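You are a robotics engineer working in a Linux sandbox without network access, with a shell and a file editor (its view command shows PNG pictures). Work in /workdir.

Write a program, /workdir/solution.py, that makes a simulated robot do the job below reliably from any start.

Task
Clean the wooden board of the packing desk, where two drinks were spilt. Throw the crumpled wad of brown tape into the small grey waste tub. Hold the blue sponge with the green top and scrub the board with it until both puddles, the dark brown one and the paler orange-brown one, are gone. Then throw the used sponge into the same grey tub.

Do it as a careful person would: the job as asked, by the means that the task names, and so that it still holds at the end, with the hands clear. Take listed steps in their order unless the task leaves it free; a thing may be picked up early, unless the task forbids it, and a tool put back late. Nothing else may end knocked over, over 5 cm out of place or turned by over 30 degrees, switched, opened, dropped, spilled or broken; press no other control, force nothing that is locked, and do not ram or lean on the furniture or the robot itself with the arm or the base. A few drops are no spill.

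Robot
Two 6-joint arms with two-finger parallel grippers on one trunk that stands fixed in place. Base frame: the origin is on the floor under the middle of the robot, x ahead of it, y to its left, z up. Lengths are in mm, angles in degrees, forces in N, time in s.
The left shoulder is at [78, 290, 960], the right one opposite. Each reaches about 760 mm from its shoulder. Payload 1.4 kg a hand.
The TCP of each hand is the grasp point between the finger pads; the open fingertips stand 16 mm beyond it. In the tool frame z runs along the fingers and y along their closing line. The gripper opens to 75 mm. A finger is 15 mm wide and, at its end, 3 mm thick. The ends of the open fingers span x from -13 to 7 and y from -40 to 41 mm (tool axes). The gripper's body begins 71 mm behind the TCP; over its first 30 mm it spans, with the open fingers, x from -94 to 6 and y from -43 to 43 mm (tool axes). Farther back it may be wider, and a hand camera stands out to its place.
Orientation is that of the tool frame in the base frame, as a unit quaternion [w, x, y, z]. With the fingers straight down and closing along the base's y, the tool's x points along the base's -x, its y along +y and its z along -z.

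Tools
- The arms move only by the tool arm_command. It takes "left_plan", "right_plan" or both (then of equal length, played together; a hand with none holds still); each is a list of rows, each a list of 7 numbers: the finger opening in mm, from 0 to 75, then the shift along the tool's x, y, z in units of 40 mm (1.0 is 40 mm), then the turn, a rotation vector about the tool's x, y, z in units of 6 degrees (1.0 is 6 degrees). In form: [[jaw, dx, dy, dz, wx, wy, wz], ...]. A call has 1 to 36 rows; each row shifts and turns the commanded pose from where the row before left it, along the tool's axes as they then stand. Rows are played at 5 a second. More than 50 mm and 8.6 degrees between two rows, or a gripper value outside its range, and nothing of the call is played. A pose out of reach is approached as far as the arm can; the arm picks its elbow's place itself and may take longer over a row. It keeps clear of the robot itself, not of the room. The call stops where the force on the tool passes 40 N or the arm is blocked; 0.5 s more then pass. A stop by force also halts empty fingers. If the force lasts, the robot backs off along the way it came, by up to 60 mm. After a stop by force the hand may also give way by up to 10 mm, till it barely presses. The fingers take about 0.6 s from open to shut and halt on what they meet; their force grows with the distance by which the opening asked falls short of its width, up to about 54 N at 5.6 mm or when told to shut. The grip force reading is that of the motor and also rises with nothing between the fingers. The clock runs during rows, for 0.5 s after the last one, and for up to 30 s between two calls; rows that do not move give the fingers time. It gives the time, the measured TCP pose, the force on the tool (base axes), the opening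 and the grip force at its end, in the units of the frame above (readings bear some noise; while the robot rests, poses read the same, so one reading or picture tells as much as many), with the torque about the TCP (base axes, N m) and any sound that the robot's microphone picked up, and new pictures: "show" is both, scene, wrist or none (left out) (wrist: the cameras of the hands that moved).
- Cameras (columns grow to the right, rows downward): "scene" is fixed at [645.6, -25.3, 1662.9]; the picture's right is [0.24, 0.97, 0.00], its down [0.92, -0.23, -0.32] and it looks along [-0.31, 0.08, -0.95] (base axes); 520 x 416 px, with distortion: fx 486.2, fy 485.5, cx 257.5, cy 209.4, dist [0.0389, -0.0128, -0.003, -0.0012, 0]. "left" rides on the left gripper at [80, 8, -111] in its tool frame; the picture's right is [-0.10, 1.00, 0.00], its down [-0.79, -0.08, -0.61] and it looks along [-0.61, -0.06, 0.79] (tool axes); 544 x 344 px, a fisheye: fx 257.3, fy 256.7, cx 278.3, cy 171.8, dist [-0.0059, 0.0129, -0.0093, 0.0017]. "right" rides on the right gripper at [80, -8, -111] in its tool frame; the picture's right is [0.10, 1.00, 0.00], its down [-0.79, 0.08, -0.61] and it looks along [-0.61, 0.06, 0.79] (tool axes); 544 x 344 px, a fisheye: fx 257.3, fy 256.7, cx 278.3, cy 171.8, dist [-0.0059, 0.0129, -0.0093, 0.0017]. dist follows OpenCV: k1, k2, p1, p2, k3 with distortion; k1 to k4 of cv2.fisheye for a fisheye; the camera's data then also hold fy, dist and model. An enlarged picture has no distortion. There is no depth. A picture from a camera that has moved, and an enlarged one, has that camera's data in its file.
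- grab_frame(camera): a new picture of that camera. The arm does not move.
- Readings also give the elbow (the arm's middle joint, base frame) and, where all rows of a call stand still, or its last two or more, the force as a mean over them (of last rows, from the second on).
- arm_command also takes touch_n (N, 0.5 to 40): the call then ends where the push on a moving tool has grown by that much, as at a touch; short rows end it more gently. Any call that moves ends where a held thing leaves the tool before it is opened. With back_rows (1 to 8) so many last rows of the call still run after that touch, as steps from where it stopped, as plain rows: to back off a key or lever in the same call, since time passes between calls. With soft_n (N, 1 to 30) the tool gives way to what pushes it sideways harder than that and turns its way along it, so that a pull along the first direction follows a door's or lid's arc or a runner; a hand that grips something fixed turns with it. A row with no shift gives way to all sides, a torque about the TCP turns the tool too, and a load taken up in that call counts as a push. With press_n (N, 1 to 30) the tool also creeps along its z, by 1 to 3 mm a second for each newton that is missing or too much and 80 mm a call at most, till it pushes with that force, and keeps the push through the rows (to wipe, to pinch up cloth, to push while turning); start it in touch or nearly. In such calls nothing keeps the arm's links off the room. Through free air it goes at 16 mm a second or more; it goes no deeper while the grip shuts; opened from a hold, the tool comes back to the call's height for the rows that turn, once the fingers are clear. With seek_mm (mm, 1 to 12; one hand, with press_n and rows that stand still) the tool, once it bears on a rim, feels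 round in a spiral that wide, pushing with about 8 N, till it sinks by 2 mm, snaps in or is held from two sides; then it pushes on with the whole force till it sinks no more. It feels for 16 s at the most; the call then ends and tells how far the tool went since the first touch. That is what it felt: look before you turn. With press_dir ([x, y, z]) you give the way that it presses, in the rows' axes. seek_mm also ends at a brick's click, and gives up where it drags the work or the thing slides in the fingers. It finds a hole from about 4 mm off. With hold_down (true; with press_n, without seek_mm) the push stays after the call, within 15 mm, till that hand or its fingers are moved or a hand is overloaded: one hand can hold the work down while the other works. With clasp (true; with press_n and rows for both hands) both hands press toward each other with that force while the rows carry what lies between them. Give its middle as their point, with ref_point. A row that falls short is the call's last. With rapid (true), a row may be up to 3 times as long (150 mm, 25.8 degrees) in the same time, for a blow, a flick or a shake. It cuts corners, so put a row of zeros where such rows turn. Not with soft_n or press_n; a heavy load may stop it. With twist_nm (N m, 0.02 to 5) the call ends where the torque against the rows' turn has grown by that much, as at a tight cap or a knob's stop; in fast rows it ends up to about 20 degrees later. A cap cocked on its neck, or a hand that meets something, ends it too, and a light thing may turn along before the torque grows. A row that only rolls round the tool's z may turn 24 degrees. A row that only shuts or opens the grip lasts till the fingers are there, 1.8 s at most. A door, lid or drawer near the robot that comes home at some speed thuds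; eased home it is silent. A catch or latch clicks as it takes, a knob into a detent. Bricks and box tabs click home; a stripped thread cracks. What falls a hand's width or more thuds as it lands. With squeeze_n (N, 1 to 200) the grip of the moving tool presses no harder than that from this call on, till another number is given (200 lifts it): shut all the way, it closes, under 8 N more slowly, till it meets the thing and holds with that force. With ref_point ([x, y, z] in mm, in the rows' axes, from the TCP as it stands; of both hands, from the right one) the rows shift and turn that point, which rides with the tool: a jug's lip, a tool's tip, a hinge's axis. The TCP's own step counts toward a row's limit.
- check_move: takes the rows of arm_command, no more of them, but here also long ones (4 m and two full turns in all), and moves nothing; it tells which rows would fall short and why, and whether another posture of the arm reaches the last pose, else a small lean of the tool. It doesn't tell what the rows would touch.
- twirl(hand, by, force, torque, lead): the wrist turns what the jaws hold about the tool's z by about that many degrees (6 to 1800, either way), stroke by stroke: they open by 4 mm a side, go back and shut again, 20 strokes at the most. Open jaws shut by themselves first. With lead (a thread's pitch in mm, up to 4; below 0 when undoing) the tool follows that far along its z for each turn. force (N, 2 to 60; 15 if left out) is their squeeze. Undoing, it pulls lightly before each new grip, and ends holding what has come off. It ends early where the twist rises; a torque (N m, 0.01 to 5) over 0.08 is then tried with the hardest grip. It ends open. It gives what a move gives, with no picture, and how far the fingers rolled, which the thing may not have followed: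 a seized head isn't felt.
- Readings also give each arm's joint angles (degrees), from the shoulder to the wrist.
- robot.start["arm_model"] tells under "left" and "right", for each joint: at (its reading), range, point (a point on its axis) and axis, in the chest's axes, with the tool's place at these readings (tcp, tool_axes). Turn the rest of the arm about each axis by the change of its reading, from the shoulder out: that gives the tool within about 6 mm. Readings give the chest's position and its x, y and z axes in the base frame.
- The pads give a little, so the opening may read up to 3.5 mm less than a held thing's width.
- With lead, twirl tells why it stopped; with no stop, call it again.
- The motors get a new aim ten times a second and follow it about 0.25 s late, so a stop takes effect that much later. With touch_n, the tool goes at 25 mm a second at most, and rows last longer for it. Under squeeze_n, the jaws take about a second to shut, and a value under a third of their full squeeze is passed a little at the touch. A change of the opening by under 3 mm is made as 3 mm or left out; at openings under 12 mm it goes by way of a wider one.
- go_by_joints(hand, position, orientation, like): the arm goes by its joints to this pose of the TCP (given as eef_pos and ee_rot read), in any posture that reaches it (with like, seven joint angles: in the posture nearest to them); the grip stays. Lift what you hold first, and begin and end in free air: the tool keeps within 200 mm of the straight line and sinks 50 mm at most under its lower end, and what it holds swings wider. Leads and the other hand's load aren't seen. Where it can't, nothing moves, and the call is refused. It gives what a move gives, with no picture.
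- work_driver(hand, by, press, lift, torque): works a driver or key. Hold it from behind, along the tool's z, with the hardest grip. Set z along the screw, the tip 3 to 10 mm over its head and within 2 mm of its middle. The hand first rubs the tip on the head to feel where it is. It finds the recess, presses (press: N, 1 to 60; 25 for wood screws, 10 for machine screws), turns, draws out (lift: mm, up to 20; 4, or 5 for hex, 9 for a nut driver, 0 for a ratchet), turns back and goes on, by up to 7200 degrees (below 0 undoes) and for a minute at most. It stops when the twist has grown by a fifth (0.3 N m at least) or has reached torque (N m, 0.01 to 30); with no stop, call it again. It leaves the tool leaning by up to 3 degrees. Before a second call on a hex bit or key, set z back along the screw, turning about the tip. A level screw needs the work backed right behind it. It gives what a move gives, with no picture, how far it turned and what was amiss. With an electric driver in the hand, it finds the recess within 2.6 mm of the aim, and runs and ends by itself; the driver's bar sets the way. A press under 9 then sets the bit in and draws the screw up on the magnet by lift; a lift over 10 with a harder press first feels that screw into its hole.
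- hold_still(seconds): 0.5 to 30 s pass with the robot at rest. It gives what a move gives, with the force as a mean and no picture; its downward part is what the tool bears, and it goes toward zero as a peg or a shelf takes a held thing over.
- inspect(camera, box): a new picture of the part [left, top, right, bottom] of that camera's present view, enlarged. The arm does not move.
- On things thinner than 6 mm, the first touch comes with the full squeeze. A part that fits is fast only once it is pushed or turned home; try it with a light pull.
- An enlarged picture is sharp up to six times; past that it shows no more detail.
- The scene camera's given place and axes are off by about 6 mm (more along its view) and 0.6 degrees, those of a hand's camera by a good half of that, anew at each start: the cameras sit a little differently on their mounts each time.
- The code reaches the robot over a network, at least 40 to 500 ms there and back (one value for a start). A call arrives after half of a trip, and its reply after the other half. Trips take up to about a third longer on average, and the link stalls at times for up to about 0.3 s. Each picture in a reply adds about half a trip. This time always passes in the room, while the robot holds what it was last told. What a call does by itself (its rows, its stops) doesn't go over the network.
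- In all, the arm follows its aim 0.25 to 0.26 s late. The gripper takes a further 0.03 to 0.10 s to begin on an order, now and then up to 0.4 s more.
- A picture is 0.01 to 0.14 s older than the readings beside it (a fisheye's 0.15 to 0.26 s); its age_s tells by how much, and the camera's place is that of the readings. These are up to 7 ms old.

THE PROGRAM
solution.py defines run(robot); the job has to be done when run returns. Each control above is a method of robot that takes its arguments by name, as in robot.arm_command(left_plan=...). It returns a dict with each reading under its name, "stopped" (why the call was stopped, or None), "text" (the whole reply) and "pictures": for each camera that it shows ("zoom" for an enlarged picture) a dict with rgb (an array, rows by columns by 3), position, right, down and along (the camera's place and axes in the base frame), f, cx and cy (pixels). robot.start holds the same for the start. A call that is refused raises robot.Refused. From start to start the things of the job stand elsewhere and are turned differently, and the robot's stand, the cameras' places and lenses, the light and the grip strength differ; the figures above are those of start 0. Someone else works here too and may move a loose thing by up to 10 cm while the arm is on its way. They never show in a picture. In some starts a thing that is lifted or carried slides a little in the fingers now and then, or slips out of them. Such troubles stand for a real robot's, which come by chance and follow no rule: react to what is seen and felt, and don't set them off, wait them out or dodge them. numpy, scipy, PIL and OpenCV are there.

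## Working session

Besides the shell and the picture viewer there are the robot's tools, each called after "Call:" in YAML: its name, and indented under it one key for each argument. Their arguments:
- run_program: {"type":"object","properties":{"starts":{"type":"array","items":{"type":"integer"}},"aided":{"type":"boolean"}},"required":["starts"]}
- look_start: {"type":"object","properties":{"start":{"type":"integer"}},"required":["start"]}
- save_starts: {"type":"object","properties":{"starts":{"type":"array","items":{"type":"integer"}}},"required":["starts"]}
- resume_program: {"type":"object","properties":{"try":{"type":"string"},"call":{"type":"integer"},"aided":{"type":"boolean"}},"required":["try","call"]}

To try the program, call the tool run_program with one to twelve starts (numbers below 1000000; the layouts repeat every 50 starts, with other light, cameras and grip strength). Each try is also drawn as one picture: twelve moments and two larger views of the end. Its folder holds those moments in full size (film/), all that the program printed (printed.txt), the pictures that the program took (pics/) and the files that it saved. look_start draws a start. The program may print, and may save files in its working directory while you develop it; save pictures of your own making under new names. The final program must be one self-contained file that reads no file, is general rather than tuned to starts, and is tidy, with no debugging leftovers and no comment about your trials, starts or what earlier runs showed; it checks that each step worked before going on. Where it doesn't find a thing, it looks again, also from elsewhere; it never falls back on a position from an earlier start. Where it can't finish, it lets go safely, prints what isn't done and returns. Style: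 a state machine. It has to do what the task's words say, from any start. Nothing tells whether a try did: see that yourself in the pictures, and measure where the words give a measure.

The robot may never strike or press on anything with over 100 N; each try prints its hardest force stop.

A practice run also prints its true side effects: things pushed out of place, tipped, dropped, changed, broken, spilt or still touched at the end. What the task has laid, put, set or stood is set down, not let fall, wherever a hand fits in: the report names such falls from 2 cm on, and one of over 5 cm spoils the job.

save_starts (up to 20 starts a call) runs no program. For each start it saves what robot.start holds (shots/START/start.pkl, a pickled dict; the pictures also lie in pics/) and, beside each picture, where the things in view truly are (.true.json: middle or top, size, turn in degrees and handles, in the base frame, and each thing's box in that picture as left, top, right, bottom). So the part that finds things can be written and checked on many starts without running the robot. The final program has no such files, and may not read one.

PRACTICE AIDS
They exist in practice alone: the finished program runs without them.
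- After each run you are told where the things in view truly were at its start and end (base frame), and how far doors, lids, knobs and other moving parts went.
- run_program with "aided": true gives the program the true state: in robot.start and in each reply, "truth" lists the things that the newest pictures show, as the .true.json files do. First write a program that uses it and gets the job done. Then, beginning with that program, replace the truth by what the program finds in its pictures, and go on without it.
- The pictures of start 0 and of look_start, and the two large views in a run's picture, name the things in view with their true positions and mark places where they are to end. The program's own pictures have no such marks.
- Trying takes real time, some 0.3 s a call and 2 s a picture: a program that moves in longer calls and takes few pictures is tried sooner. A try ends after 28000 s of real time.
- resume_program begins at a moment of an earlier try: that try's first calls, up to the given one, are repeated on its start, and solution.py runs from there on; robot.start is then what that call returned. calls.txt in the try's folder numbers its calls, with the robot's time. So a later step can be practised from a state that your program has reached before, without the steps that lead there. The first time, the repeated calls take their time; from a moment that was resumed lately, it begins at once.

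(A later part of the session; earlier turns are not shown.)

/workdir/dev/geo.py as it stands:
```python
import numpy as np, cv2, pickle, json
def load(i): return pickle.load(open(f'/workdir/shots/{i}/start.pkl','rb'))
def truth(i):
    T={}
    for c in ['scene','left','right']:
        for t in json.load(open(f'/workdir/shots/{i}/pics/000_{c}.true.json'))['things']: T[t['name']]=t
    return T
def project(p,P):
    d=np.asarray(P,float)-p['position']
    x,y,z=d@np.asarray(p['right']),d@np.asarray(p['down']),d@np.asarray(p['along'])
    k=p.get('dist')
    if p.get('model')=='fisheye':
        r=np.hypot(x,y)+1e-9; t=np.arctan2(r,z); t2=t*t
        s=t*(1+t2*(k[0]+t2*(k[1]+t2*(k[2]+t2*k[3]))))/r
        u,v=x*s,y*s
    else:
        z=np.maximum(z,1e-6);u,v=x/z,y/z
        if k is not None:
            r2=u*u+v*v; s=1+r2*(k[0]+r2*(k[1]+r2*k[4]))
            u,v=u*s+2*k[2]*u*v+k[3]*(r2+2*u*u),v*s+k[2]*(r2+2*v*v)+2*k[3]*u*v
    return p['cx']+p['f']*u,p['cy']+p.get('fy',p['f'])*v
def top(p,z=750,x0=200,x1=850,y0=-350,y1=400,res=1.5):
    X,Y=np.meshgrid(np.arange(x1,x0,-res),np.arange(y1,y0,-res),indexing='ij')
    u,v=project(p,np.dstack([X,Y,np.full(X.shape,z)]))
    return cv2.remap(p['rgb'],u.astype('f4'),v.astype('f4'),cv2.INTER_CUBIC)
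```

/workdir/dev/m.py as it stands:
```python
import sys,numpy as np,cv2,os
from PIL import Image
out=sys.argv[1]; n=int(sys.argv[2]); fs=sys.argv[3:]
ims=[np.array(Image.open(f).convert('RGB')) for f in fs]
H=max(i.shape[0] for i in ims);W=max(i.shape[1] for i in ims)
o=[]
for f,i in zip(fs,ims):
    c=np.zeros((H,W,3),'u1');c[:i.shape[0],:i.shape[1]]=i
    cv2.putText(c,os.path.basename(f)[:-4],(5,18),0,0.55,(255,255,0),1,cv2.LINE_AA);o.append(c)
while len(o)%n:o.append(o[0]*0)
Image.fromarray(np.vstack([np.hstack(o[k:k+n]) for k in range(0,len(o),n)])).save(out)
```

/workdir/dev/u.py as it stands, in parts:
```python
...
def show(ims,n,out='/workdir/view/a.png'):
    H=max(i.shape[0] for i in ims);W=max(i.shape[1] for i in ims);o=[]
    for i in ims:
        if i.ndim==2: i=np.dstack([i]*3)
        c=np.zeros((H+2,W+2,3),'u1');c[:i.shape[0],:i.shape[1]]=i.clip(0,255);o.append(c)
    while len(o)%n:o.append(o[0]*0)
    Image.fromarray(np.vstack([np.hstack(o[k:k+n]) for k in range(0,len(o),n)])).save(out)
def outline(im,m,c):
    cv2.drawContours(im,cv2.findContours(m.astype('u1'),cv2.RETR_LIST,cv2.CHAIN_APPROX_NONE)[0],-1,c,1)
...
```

```bash
cd /workdir; cat runs/008_start4/log.txt | cut -c1-130
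```

```text
left arrive aim [0. 0. 0.] pose [-4.1  0.9  1.2] [ 0.  -0.1  0.1] F [-8.7  1.6  0.3]
left wait aim [0. 0. 0.] pose [-3.7  1.   1.5] [ 0.  -0.   0.1] F [-3.9  0.8  0.7]
left wait aim [0. 0. 0.] pose [-3.6  1.1  1.5] [ 0.  -0.   0.1] F [-4.2  0.7  0.8]
left wait aim [0. 0. 0.] pose [-3.7  1.   1.4] [ 0.  -0.   0.1] F [-3.5  0.8  0.6]
left step1 2 aim [0. 2. 0.] pose [-2.2  1.6  1.1] [ 0.  -0.   0.1] F [-1.6 -0.8  0. ]
left step1 2 aim [0. 4. 0.] pose [-2.1  3.5  1. ] [ 0.  -0.   0.1] F [-4.1 -0.2 -0.8]
left step1 2 aim [0. 6. 0.] pose [-2.1  5.2  0.8] [ 0.  -0.   0.1] F [-3.4  0.1  0.5]
left step1 2 aim [0. 8. 0.] pose [-0.9  7.3  2.2] [0.2 0.1 0.2] F [-4.9 -0.1 -0.6]
left step1 0 aim [0. 8. 0.] pose [-0.8  7.3  2.3] [0.2 0.1 0.2] F [-4.8  0.5  0.1]
left step1 -2 aim [0. 6. 0.] pose [-0.9  6.2  1.8] [0.  0.1 0.1] F [-7.9  1.8 -0.8]
left step1 -2 aim [0. 4. 0.] pose [-0.8  5.2  2.2] [-0.1  0.1  0.2] F [-2.6  0.3  0.5]
left step1 -2 aim [0. 2. 0.] pose [-0.7  4.4  2.1] [-0.1  0.1  0.1] F [-2.4  0.3 -0.1]
left step1 -2 aim [0. 0. 0.] pose [-0.8  2.   2.2] [-0.1  0.1  0.1] F [-4.5  2.2  0.4]
left step1 -2 aim [-0. -2.  0.] pose [-0.5 -1.4  2.2] [-0.4  0.1 -0.1] F [-2.3  2.1  0.6]
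left step1 -2 aim [-0. -4.  0.] pose [-0.7 -3.6  2.2] [-0.4  0.3 -0.1] F [-2.2  1.   0.5]
left step1 0 aim [-0. -4.  0.] pose [-0.7 -3.6  2.2] [-0.4  0.3 -0.1] F [-2.8  1.5  0. ]
left step1 4 aim [0. 0. 0.] pose [-0.5 -1.7  2.2] [-0.2  0.1 -0.2] F [-1.9  0.3  0.9]
left step1 4 aim [0. 4. 0.] pose [-0.7  1.4  2.3] [-0.1  0.2 -0. ] F [-3.7 -0.2  1.5]
left step1 -4 aim [0. 0. 0.] pose [-0.6 -0.2  2.3] [-0.1  0.2 -0. ] F [-3.6  1.1  0.3]
left step0 2 aim [ 2. -0.  0.] pose [ 1.  -0.1  2.1] [-0.1  0.4 -0. ] F [-4.   0.5 -0.2]
left step0 2 aim [ 4. -0.  0.] pose [ 4.1 -0.5  2.6] [-0.3  0.4 -0. ] F [-5.2  1.5 -0.1]
left step0 2 aim [ 6. -0.  0.] pose [ 6.2 -0.6  3.2] [-0.2  0.5  0. ] F [-5.3  0.5 -0.2]
left step0 2 aim [ 8. -0.  0.] pose [8.8 0.1 3. ] [-0.2  0.5  0. ] F [-7.1  2.7 -1.4]
left step0 0 aim [ 8. -0.  0.] pose [ 8.8 -0.4  3.2] [-0.2  0.5  0. ] F [-4.7  1.5  0. ]
left step0 -2 aim [ 6. -0.  0.] pose [ 8.9 -0.5  3.3] [-0.2  0.5  0. ] F [ 0.5 -0.4  0.3]
left step0 -2 aim [ 4. -0.  0.] pose [ 6.9 -0.6  1.7] [-0.2  0.2 -0. ] F [ 6.8 -0.7  0. ]
left step0 -2 aim [ 2. -0.  0.] pose [ 2.1 -0.5 -2.8] [-0.2 -0.5  0. ] F [ 5.2 -1.1 -0.5]
left step0 -2 aim [0. 0. 0.] pose [-0.7 -0.2 -5. ] [-0.2 -1.  -0. ] F [ 4.8 -1.3 -1.5]
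left step0 -2 aim [-2.  0.  0.] pose [-2.8  0.3 -3.5] [-0.2 -0.8 -0. ] F [ 5.1 -1.7 -0.9]
left step0 -2 aim [-4.  0.  0.] pose [-4.9 -0.2 -4.1] [-0.2 -0.8 -0. ] F [ 4.1 -1.5  0.6]
left step0 0 aim [-4.  0.  0.] pose [-5.  -0.2 -4.1] [-0.2 -0.8 -0. ] F [ 4.7 -1.6 -0.2]
left step0 4 aim [-0.  0.  0.] pose [-4.5 -0.3 -4.2] [-0.2 -0.8 -0. ] F [-6.3  1.5 -1.1]
left step0 4 aim [4. 0. 0.] pose [3.3 0.2 2.2] [-0.1  0.4 -0. ] F [-5.2  2.4 -0.5]
left step0 -4 aim [-0.  0.  0.] pose [1.2 0.3 0.8] [-0.1  0.2 -0. ] F [ 3.6 -1.1  0.5]
left step2 2 aim [-0.  0.  2.] pose [1.1 0.2 0.8] [-0.1  0.1 -0.1] F [ 0.9 -0.2 -0.3]
left step2 2 aim [-0.  0.  4.] pose [-0.1 -0.   0.4] [-0.2 -0.1  0.1] F [ 0.5 -0.2 -0.6]
left step2 2 aim [-0.  0.  6.] pose [-2.  -0.5  0.4] [-0.2 -0.6  0. ] F [ 1.8 -0.3 -2.7]
left step2 2 aim [-0.  0.  8.] pose [-2.4 -0.3  0.3] [-0.2 -0.7 -0. ] F [ 0.3  0.1 -2. ]
left step2 0 aim [-0.  0.  8.] pose [-2.4 -0.3  0.4] [-0.2 -0.7 -0. ] F [ 0.3 -0.4 -2. ]
left step2 -2 aim [-0.  0.  6.] pose [-2.3 -0.5  0.3] [-0.2 -0.7 -0. ] F [-1.7  0.7 -1.4]
left step2 -2 aim [-0.  0.  4.] pose [-1.9 -0.2  0.4] [-0.2 -0.6  0. ] F [ 1.1 -0.4 -1.2]
left step2 -2 aim [-0.  0.  2.] pose [-1.2 -0.3  0.4] [-0.1 -0.4  0. ] F [ 1.   0.1 -0.3]
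left step2 -2 aim [-0.  0.  0.] pose [ 0.5 -0.3  0.8] [-0.1  0.  -0.1] F [ 2.4 -0.5  0. ]
left step2 -2 aim [-0.  0. -2.] pose [ 1.3 -0.5  0.7] [-0.2  0.1 -0. ] F [ 2.1 -0.1  0.7]
left step2 -2 aim [-0.  0. -4.] pose [ 1.4  0.3 -0.1] [-0.1  0.4 -0. ] F [-0.1 -0.2  1.2]
left step2 0 aim [-0.  0. -4.] pose [ 1.3  0.3 -0.1] [-0.1  0.4 -0. ] F [0.4 0.2 1.1]
left step2 4 aim [-0.  0.  0.] pose [1.1 0.5 0.1] [-0.1  0.4 -0. ] F [ 0.1 -0.4  0.1]
left step2 4 aim [-0.  0.  4.] pose [-0.9  0.2 -0.1] [-0.2 -0.4  0. ] F [-3.3  0.5 -2.1]
left step2 -4 aim [-0.  0.  0.] pose [-0.2  0.1  0. ] [-0.2 -0.1  0.1] F [-0.4  0.  -0.4]
left down aim [ -0.   0. -40.] pose [  1.9  -0.3 -35.4] [-0.1  0.6 -0. ] F [0.2 0.2 1. ]
left w aim [ -0.   0. -40.] pose [  1.8  -0.3 -35.4] [-0.1  0.6 -0. ] F [ 1.1 -0.2  1.3]
left up aim [-0.  0.  0.] pose [-3.5  1.  -7.9] [-0.1 -0.9 -0.1] F [-0.5 -0.7 -1.6]
right arrive aim [0. 0. 0.] pose [-3.   1.5  5.6] [-0.1 -0.2  0. ] F [-6.6 -3.2  0.9]
right wait aim [0. 0. 0.] pose [-2.5  1.2  5.9] [-0.1 -0.1  0. ] F [-4.4 -2.6 -0.7]
right wait aim [0. 0. 0.] pose [-2.5  1.1  5.9] [-0.1 -0.1  0. ] F [-4.3 -2.9 -0.7]
right wait aim [0. 0. 0.] pose [-2.4  1.1  5.9] [-0.1 -0.1  0. ] F [-4.1 -0.4 -0.1]
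right step1 2 aim [-0.  2.  0.] pose [-1.9  1.4  5.8] [-0.1  0.  -0. ] F [-9.  -4.8 -0.1]
right step1 2 aim [-0.  4.  0.] pose [-1.7  3.3  5.6] [0.1 0.2 0. ] F [-5.5 -1.8  0.9]
right step1 2 aim [-0.  6.  0.] pose [-1.7  3.8  5.7] [-0.   0.2  0.1] F [-3.5 -2.6  0.2]
right step1 2 aim [-0.  8.  0.] pose [-1.1  5.3  5.8] [-0.   0.2  0.2] F [-4.1 -1.5  0.7]
right step1 0 aim [-0.  8.  0.] pose [-1.1  5.4  5.7] [-0.   0.2  0.2] F [-2.4 -2.8  0.2]
right step1 -2 aim [-0.  6.  0.] pose [-1.   4.9  5.7] [-0.   0.2  0.2] F [-4.8 -2.4 -0.3]
right step1 -2 aim [-0.  4.  0.] pose [-0.2  3.   5.7] [-0.2  0.4  0. ] F [-6.8 -3.6 -0.1]
right step1 -2 aim [-0.  2.  0.] pose [-0.2  2.8  5.9] [-0.2  0.4  0. ] F [0.6 0.4 1.5]
right step1 -2 aim [0. 0. 0.] pose [-0.3  2.3  5.9] [-0.2  0.4  0. ] F [0.4 0.1 1.5]
right step1 -2 aim [ 0. -2.  0.] pose [-0.3  0.1  5.5] [-0.3  0.4  0. ] F [-1.   0.9  0.2]
right step1 -2 aim [ 0. -4.  0.] pose [-0.2 -2.1  5.7] [-0.3  0.4 -0.1] F [-0.3  0.1  0.7]
right step1 0 aim [ 0. -4.  0.] pose [-0.3 -2.1  5.6] [-0.3  0.4 -0.1] F [-0.6  0.2  0.9]
right step1 4 aim [0. 0. 0.] pose [ 0.  -0.4  5.3] [-0.1  0.3 -0.1] F [-3.8 -1.9 -0.2]
right step1 4 aim [-0.  4.  0.] pose [-0.3  1.1  4.6] [-0.2  0.2 -0.1] F [-4.7 -3.6  0.5]
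right step1 -4 aim [0. 0. 0.] pose [-0.2 -1.2  4.6] [-0.3  0.4 -0.1] F [-0.5 -0.3  0.8]
right step0 2 aim [ 2. -0.  0.] pose [ 1.3 -0.7  2.9] [-0.3  0.3 -0. ] F [-9.9 -4.5 -0.3]
right step0 2 aim [ 4. -0.  0.] pose [4.3 0.  4. ] [-0.3  0.6 -0. ] F [-5.9 -3.1 -0.9]
right step0 2 aim [ 6. -0.  0.] pose [6.  0.2 4.5] [-0.3  0.5  0. ] F [-7.5 -4.5 -1.3]
right step0 2 aim [ 8. -0.  0.] pose [8.1 0.3 3.6] [-0.3  0.5  0. ] F [-9.5 -5.8 -1.1]
right step0 0 aim [ 8. -0.  0.] pose [8.2 0.1 3.8] [-0.3  0.6 -0. ] F [-5.9 -3.6 -0.8]
right step0 -2 aim [ 6. -0.  0.] pose [7.3 0.  2.8] [-0.2  0.4  0. ] F [2.7 2.3 1.7]
right step0 -2 aim [ 4. -0.  0.] pose [ 3.8  0.5 -0.9] [-0.2 -0.2 -0.1] F [5.2 1.4 0.5]
right step0 -2 aim [ 2. -0.  0.] pose [ 2.2 -0.2 -3.5] [-0.2 -0.3 -0. ] F [5.8 2.8 0.1]
right step0 -2 aim [0. 0. 0.] pose [-0.2  0.2 -6.3] [-0.1 -0.7 -0.1] F [ 5.7  3.2 -0.3]
right step0 -2 aim [-2.  0.  0.] pose [-2.9  0.7 -6.9] [-0.1 -1.  -0.1] F [9.3 4.9 0.3]
right step0 -2 aim [-4.  0.  0.] pose [-5.  -0.6 -6.3] [-0.3 -0.9 -0.1] F [10.3  4.4 -0.6]
right step0 0 aim [-4.  0.  0.] pose [-5.4 -0.  -6.3] [-0.3 -0.9 -0.1] F [5.2 2.8 0.5]
right step0 4 aim [-0.  0.  0.] pose [-3.6 -0.4 -4.2] [-0.2 -0.7  0.1] F [-3.  -0.9 -0.9]
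right step0 4 aim [4. 0. 0.] pose [ 5.4 -0.1  6. ] [-0.2  0.8  0.1] F [-7.3 -4.2 -0.7]
right step0 -4 aim [-0.  0.  0.] pose [ 3.7 -0.1  4.8] [-0.3  0.7 -0. ] F [1.3 1.5 0.6]
right step2 2 aim [-0.  0.  2.] pose [3.3 0.2 4.5] [-0.1  0.6 -0. ] F [3.3 1.4 0.7]
right step2 2 aim [-0.  0.  4.] pose [ 2.4 -0.3  4.1] [-0.3  0.3 -0. ] F [-0.5 -1.2 -0.5]
right step2 2 aim [-0.  0.  6.] pose [1.9 0.3 4. ] [-0.2  0.2 -0.1] F [ 1.9  1.  -0.1]
right step2 2 aim [-0.  0.  8.] pose [ 0.6 -0.4  3.7] [-0.2 -0.1  0. ] F [-2.  -2.5 -0.7]
right step2 0 aim [-0.  0.  8.] pose [ 0.6 -0.3  3.9] [-0.2 -0.1  0. ] F [ 0.1  0.  -1.6]
right step2 -2 aim [-0.  0.  6.] pose [ 0.6 -0.6  3.9] [-0.2 -0.1  0. ] F [ 1.9 -0.1  0. ]
right step2 -2 aim [-0.  0.  4.] pose [ 0.6 -0.9  3.8] [-0.2 -0.1  0. ] F [2.2 2.  0.8]
right step2 -2 aim [-0.  0.  2.] pose [ 1.1 -0.6  3.3] [-0.2  0.1 -0. ] F [2.  1.9 0.8]
right step2 -2 aim [-0.  0.  0.] pose [ 0.6 -0.3  2.3] [-0.2  0.   0. ] F [2.6 1.1 0.8]
right step2 -2 aim [-0.  0. -2.] pose [1.2 0.8 1.4] [-0.2  0.2 -0.1] F [6.8 3.8 1.1]
right step2 -2 aim [-0.  0. -4.] pose [1.3 0.3 0.4] [-0.2  0.2 -0.1] F [0.8 0.3 0.6]
right step2 0 aim [-0.  0. -4.] pose [1.2 0.1 0.2] [-0.2  0.3  0. ] F [1.8 1.2 1.7]
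right step2 4 aim [-0.  0.  0.] pose [0.9 0.1 0.3] [-0.2  0.2 -0.1] F [-1.  -0.1 -0.5]
right step2 4 aim [-0.  0.  4.] pose [-1.  -1.4  0.6] [-0.3 -0.3 -0. ] F [ 2.8  1.9 -0.5]
right step2 -4 aim [-0.  0.  0.] pose [ 0.3 -0.4  0.7] [-0.2  0.   0. ] F [1.7 1.8 0.4]
right down aim [ -0.   0. -40.] pose [  1.8  -0.3 -31.9] [-0.3  0.7 -0. ] F [1.  0.5 1.2]
right w aim [ -0.   0. -40.] pose [  1.8  -0.3 -32. ] [-0.3  0.7 -0. ] F [0.2 0.8 1.8]
right up aim [-0.  0.  0.] pose [ -2.3  -0.3 -10.6] [-0.2 -1.  -0.1] F [-0.1  0.  -2.3]
```

```bash
cd /workdir/dev; cat > t4.py <<'EOF'
exec(open('u.py').read())
from geo import load
ims=[]
def tool_pic(p,st,side):
    w,x,y,z=st[side+'_ee_rot'];R=Rotation.from_quat([x,y,z,w]).as_matrix();t=np.array(st[side+'_eef_pos'])
    q=dict(p);q['position']=(np.array(p['position'])-t)@R
    for k in('right','down','along'):q[k]=np.array(p[k])@R
    return q
for i in (0,1,2,4):
  st=load(i)
  for side in('left','right'):
    p=tool_pic(st['pictures'][side],st,side)
    print(i,side,p['position'],p['right'],p['along'],p['f'],p['cx'],p['cy'],p['rgb'].shape)
    im=(255*(p['rgb']/255.)**0.5).astype('u1')[100:280,130:430]
    im=cv2.resize(im,None,fx=2,fy=2,interpolation=cv2.INTER_CUBIC)
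    for s in(-1,1):
        for P,c in(((7,s*37.5,16),(255,0,0)),((7,s*40.5,16),(255,0,0)),((-13,s*37.5,16),(0,255,0)),((7,s*58,-64),(0,0,255)),((7,s*37.5,-64),(0,255,255)),((-73,s*37.5,-64),(255,255,0))):
            u,v=project(p,np.array(P,float));cv2.circle(im,(int((u-130)*2+1),int((v-100)*2+1)),2,c,-1)
    ims.append(im)
show(ims,3)
EOF
python3 t4.py
```

```text
0 left [  80.24    8.19 -110.77] [-0.1  1.  -0. ] [-0.61 -0.06  0.79] 257.3 278.3 171.8 (344, 544, 3)
0 right [  79.74   -8.55 -110.65] [ 0.1  1.  -0. ] [-0.61  0.06  0.79] 257.3 278.3 171.8 (344, 544, 3)
1 left [  80.36    8.3  -110.51] [-0.1  1.  -0. ] [-0.61 -0.06  0.79] 257.3 278.3 171.8 (344, 544, 3)
1 right [  80.16   -8.6  -110.31] [ 0.1  1.  -0. ] [-0.61  0.06  0.79] 257.3 278.3 171.8 (344, 544, 3)
2 left [  80.67    8.03 -110.21] [-0.09  1.   -0.  ] [-0.61 -0.06  0.79] 257.3 278.3 171.8 (344, 544, 3)
2 right [  79.7    -8.4  -110.51] [ 0.1  1.  -0. ] [-0.61  0.06  0.79] 257.3 278.3 171.8 (344, 544, 3)
4 left [  80.06    8.36 -110.15] [-0.1  1.   0. ] [-0.61 -0.06  0.79] 257.3 278.3 171.8 (344, 544, 3)
4 right [  80.86   -8.3  -109.72] [0.1 1.  0. ] [-0.61  0.06  0.79] 257.3 278.3 171.8 (344, 544, 3)
```

View /workdir/view/a.png

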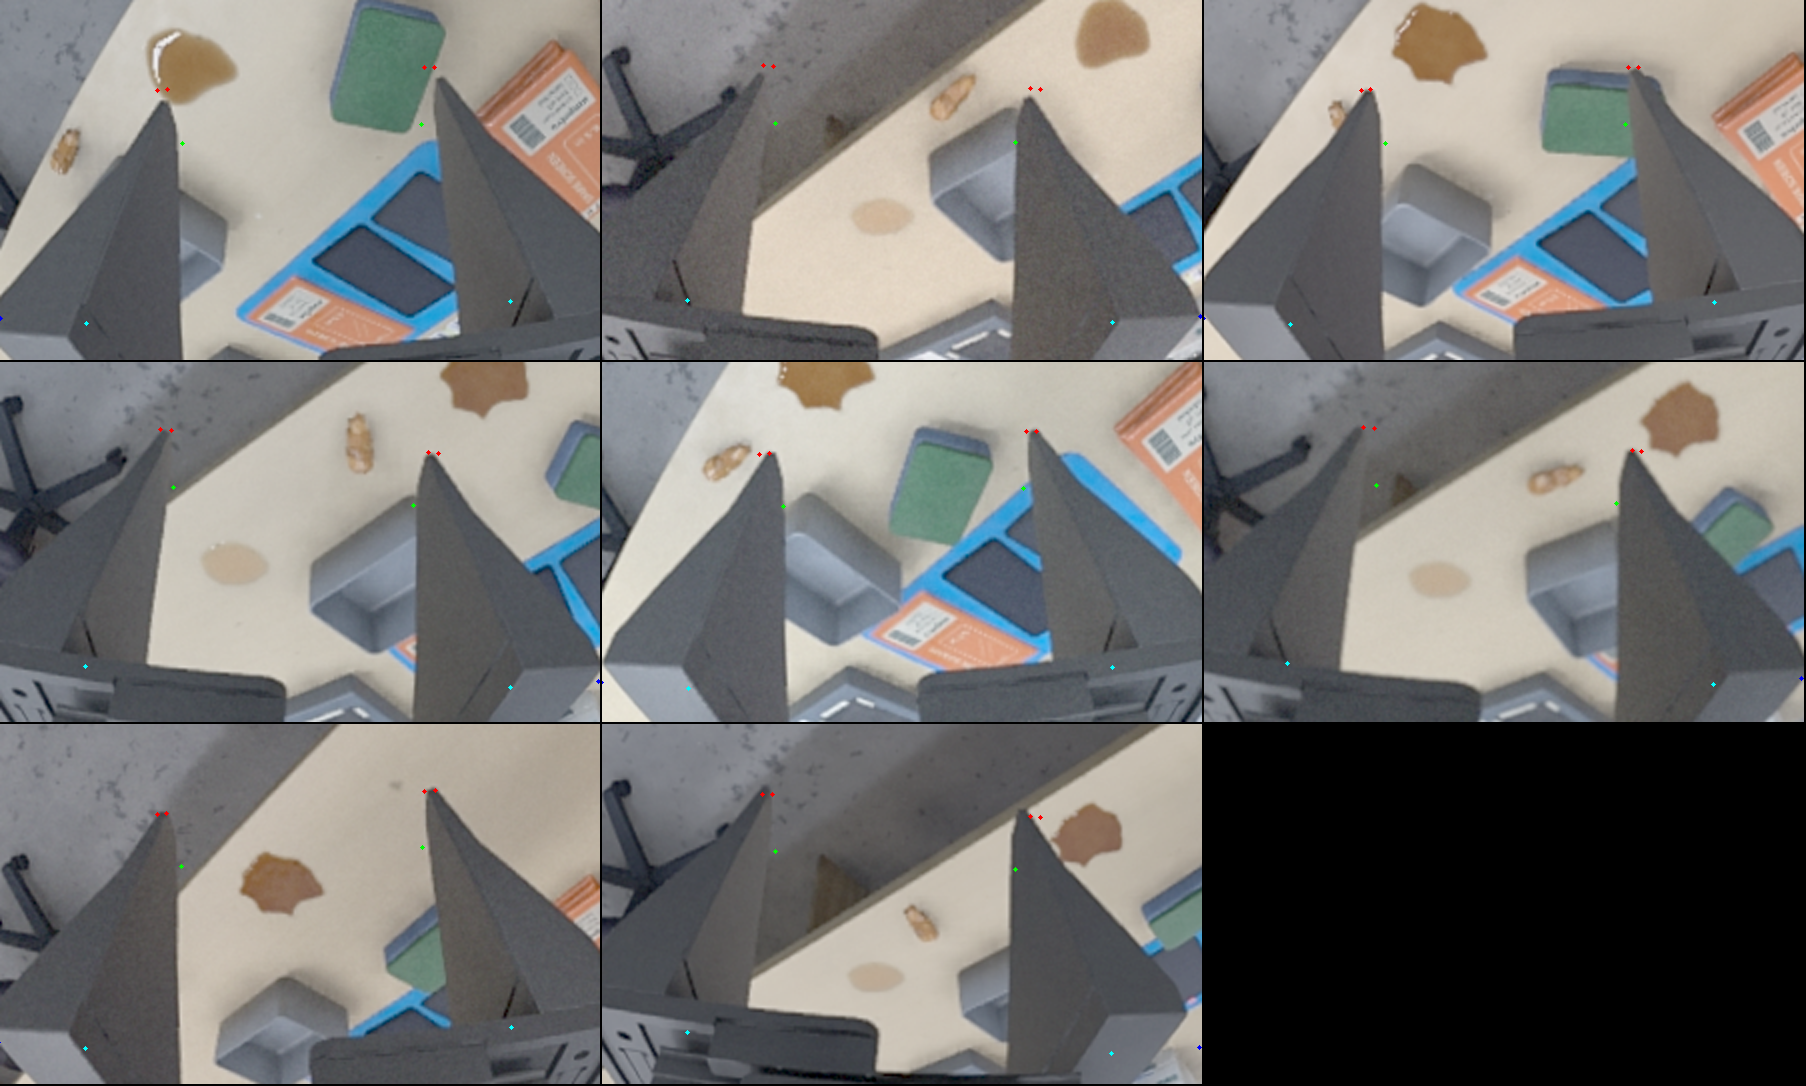

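```bash
cd /workdir; ls runs/005_start0/pics | grep png | tr '\n' ' '; P=runs/007_start4/pics; python3 dev/m.py view/a.png 3 $P/028_right.png $P/036_right.png $P/177_right.png $(ls runs/005_start0/pics/*_left.png | sed -n '3p;4p;6p')
```

```text
000_left.png 000_right.png 000_scene.png 002_left.png 004_zoom.png 006_zoom.png 010_right.png 011_zoom.png 014_right.png 015_zoom.png 017_right.png 018_zoom.png 
```

View /workdir/view/a.png

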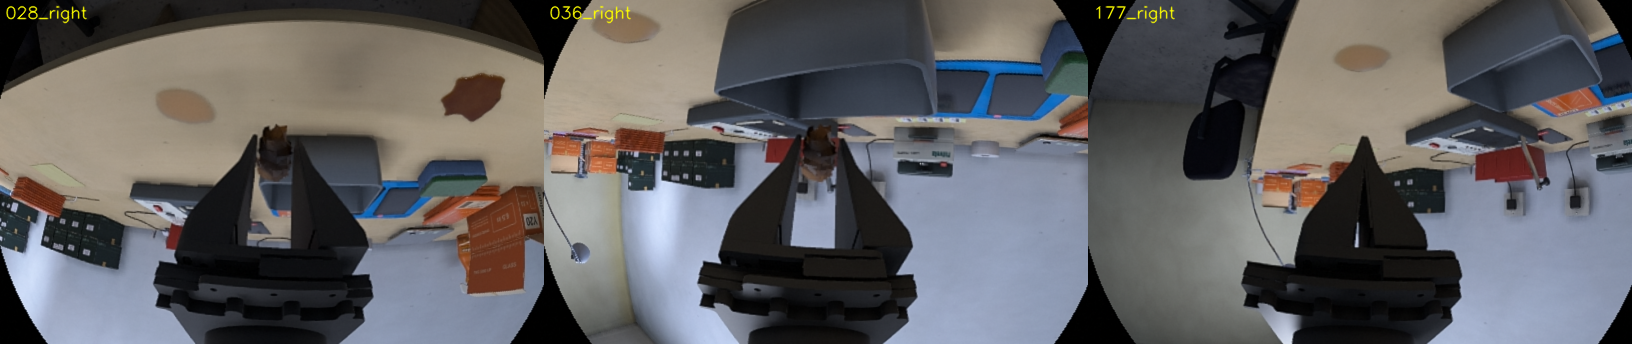

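```bash
cd /workdir/dev; cat > t5.py <<'EOF'
exec(open('u.py').read())
from geo import load
from scipy.ndimage import map_coordinates
def tool_pic(p,st,side):
    w,x,y,z=st[side+'_ee_rot'];R=Rotation.from_quat([x,y,z,w]).as_matrix();t=np.array(st[side+'_eef_pos'])
    q=dict(p);q['position']=(np.array(p['position'])-t)@R
    for k in('right','down','along'):q[k]=np.array(p[k])@R
    return q
P=[]
for i in range(40):
  st=load(i)
  for side in('left','right'): P.append((i,side,tool_pic(st['pictures'][side],st,side)))
# rectify each picture on the inner plane of each finger and average
ims=[]
for side in('left','right'):
  for s in(-1,1):
    acc=0
    X,Z=np.meshgrid(np.arange(30,-90,-.25),np.arange(-70,40,.25),indexing='ij')
    for i,sd,p in P:
        if sd!=side: continue
        u,v=project(p,np.dstack([X,0*X+s*37.5,Z]))
        acc=acc+cv2.remap(p['rgb'].astype('f4'),u.astype('f4'),v.astype('f4'),1)/40
    im=(255*(acc/255)**.5).astype('u1')
    for x in range(20,-90,-20):
        for z in range(-60,40,20): cv2.circle(im,(int((z+70)*4),int((30-x)*4)),1,(255,0,0) if (x,z)!=(0,0) else (0,255,0),-1)
    ims.append(im)
for side in('left','right'):
    acc=np.mean([p['rgb'] for i,sd,p in P if sd==side],0);p=[p for i,sd,p in P if sd==side][0]
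    for c in (170,300):
        ims.append(cv2.resize((255*(acc/255)**.5).astype('u1')[120:240,c:c+110],None,fx=4,fy=4,interpolation=cv2.INTER_CUBIC))
show(ims,4)
EOF
python3 t5.py
```

```text
(no output)
```

View /workdir/view/a.png

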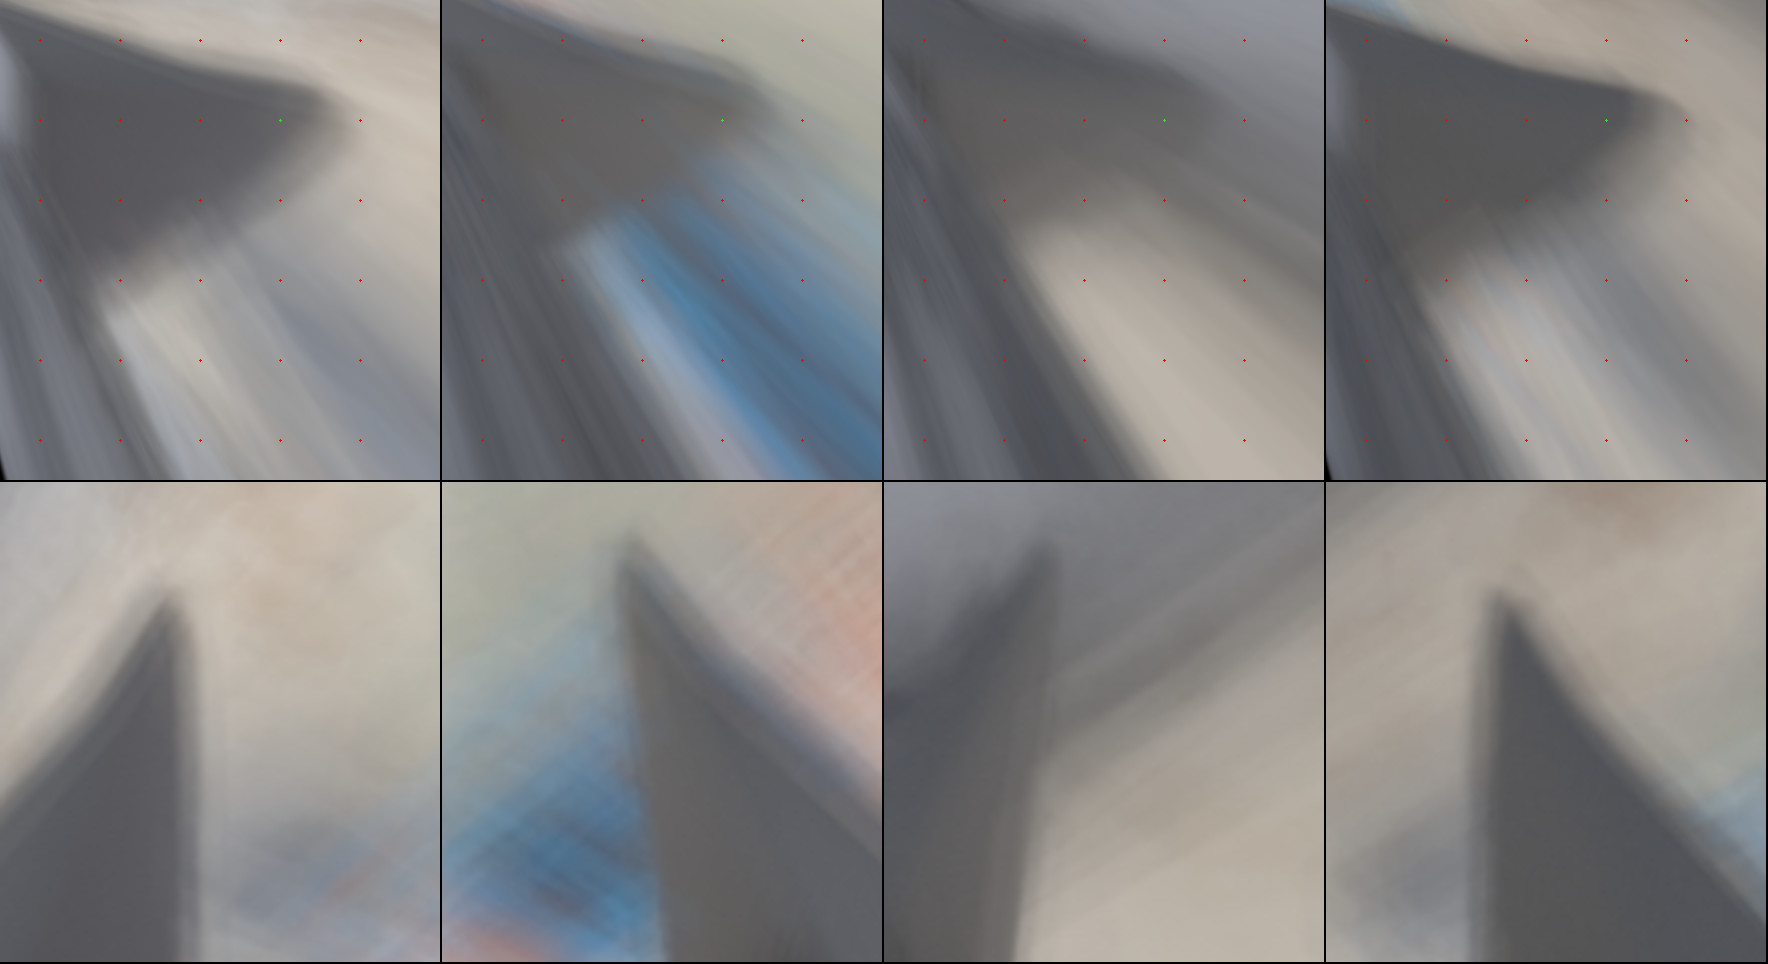

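```bash
cd /workdir/dev; cat > t6.py <<'EOF'
exec(open('t5.py').read().split('# rectify')[0])
def edge_scores(p, outline, shifts, half=37.5):
    light=cv2.GaussianBlur(np.log(p['rgb'].sum(2).astype('f4')+30),(0,0),0.8)
    tot=0
    for s in(-1,1):
        pts=np.vstack([np.linspace(a,b,8,endpoint=False) for a,b in zip(outline,outline[1:])])
        pts=(pts+[0,half,0])*[1,s,1]
        u,v=project(p,pts[None]-shifts[:,None])
        du,dv=np.gradient(u,axis=1),np.gradient(v,axis=1);n=np.hypot(du,dv)
        nu,nv=s*dv/n*1.5,-s*du/n*1.5
        g=lambda a,b:cv2.remap(light,a.astype('f4'),b.astype('f4'),1)
        tot=tot+np.clip(g(u+nu,v+nv)-g(u-nu,v-nv),-0.1,0.5).mean(1)
    return tot
def grid(p):
    a=np.arange(-6,6.1,.4)
    G=np.array([(r,d,l) for r in a for d in a for l in(-3,0,3)])
    return G,G@np.array([p['right'],p['down'],p['along']])
O=np.array([(-30,0,-25),(-7,0,9),(4,0,16),(7,2.5,16),(7,7,-10),(7,14,-40.)])
def run(O):
    R=[]
    for i,sd,p in P:
        G,S=grid(p);sc=edge_scores(p,O,S);k=sc.argmax();R.append([*G[k],sc[k],*S[k]])
    return np.array(R)
from scipy.optimize import minimize
for it in range(3):
    R=run(O);print(R[::2].mean(0),R[1::2].mean(0),R.std(0))
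    S=R[:,4:]-R[:,4:].mean(0)
    def f(x):
        o=O.copy();o[0,0],o[1,0],o[2,0],o[3,1],o[3,2],o[4,1],o[5,1]=x;o[2,2]=o[3,2]
        f.o=o;return -np.mean([edge_scores(p,o,s[None])[0] for (i,sd,p),s in zip(P[:40],S)])
    x0=np.array([O[0,0],O[1,0],O[2,0],O[3,1],O[3,2],O[4,1],O[5,1]])
    r=minimize(f,x0,method='Nelder-Mead',options=dict(maxfev=250,initial_simplex=np.vstack([x0,x0+1.5*np.eye(7)])));f(r.x);O=f.o;print(O.tolist(),r.fun)
R=run(O);print(R[::2].mean(0),R[1::2].mean(0),R.std(0));print(R[:20,:4]);print(np.sort(R[:,3])[:5],np.abs(R[:,:2]).max(0))
EOF
time python3 t6.py
```

```text
[-0.2  -0.04 -0.07  0.72  0.1  -0.19 -0.04] [ 0.38  0.15 -1.27  0.54  0.7   0.31 -1.1 ] [2.19 2.49 2.55 0.15 2.69 2.22 2.31]
[[-34.297231324541485, 0.0, -25.0], [-10.10965903671678, 0.0, 9.0], [6.371218266173082, 0.0, 14.718075846671082], [7.0, 2.2176408198556796, 14.718075846671082], [7.0, 6.376335844805405, -10.0], [7.0, 18.631275274595964, -40.0]] -0.708401083946228
[-0.18 -0.06  0.23  0.83 -0.07 -0.19  0.21] [ 0.52  0.06 -0.68  0.63  0.41  0.48 -0.57] [2.19 2.47 2.41 0.17 2.69 2.21 2.12]
[[-34.84187734665107, 0.0, -25.0], [-10.069113136162162, 0.0, 9.0], [6.634562133785814, 0.0, 14.444510088394416], [7.0, 2.0671913767911487, 14.444510088394416], [7.0, 6.428786358066014, -10.0], [7.0, 18.32484044397095, -40.0]] -0.7183091044425964
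[-0.19  0.02  0.23  0.83 -0.13 -0.2   0.16] [ 0.51  0.16 -0.68  0.63  0.33  0.48 -0.63] [2.18 2.47 2.41 0.17 2.69 2.2  2.14]
[[-34.96611779166686, 0.0, -25.0], [-9.889067660613765, 0.0, 9.0], [6.641290298262856, 0.0, 14.469801525913784], [7.0, 2.027131682949085, 14.469801525913784], [7.0, 6.393438776494202, -10.0], [7.0, 18.229767348545646, -40.0]] -0.718636691570282
[-0.2   0.04  0.23  0.83 -0.15 -0.22  0.15] [ 0.52  0.16 -0.68  0.63  0.34  0.49 -0.63] [2.18 2.46 2.41 0.17 2.67 2.21 2.14]
[[-2.   -2.4   3.    0.87]
 [ 2.4  -1.2   0.    0.63]
 [-0.8   0.8   0.    0.8 ]
 [ 0.8   1.2  -3.    0.78]
 [-1.2   2.   -3.    0.9 ]
 [ 2.4   0.4   3.    0.78]
 [-0.4  -2.4  -3.    0.88]
 [-1.6  -1.2   0.    0.7 ]
 [-0.8   1.6   0.    0.87]
 [ 2.8   3.6  -3.    0.65]
 [-1.2   2.4   3.    0.9 ]
 [ 2.4   0.    0.    0.73]
 [-1.6  -2.    3.    0.76]
 [ 0.8   4.8  -3.    0.45]
 [ 3.6  -1.6   0.    0.8 ]
 [ 0.    4.4   3.    0.33]
 [-1.2   2.   -3.    0.74]
 [ 3.2   1.2  -3.    0.8 ]
 [-2.   -4.4   3.    0.89]
 [-0.4  -2.8  -3.    0.57]]
[0.25 0.29 0.33 0.35 0.37] [5.6 6. ]
real	1m50.995s
user	1m49.107s
sys	0m2.124s
```

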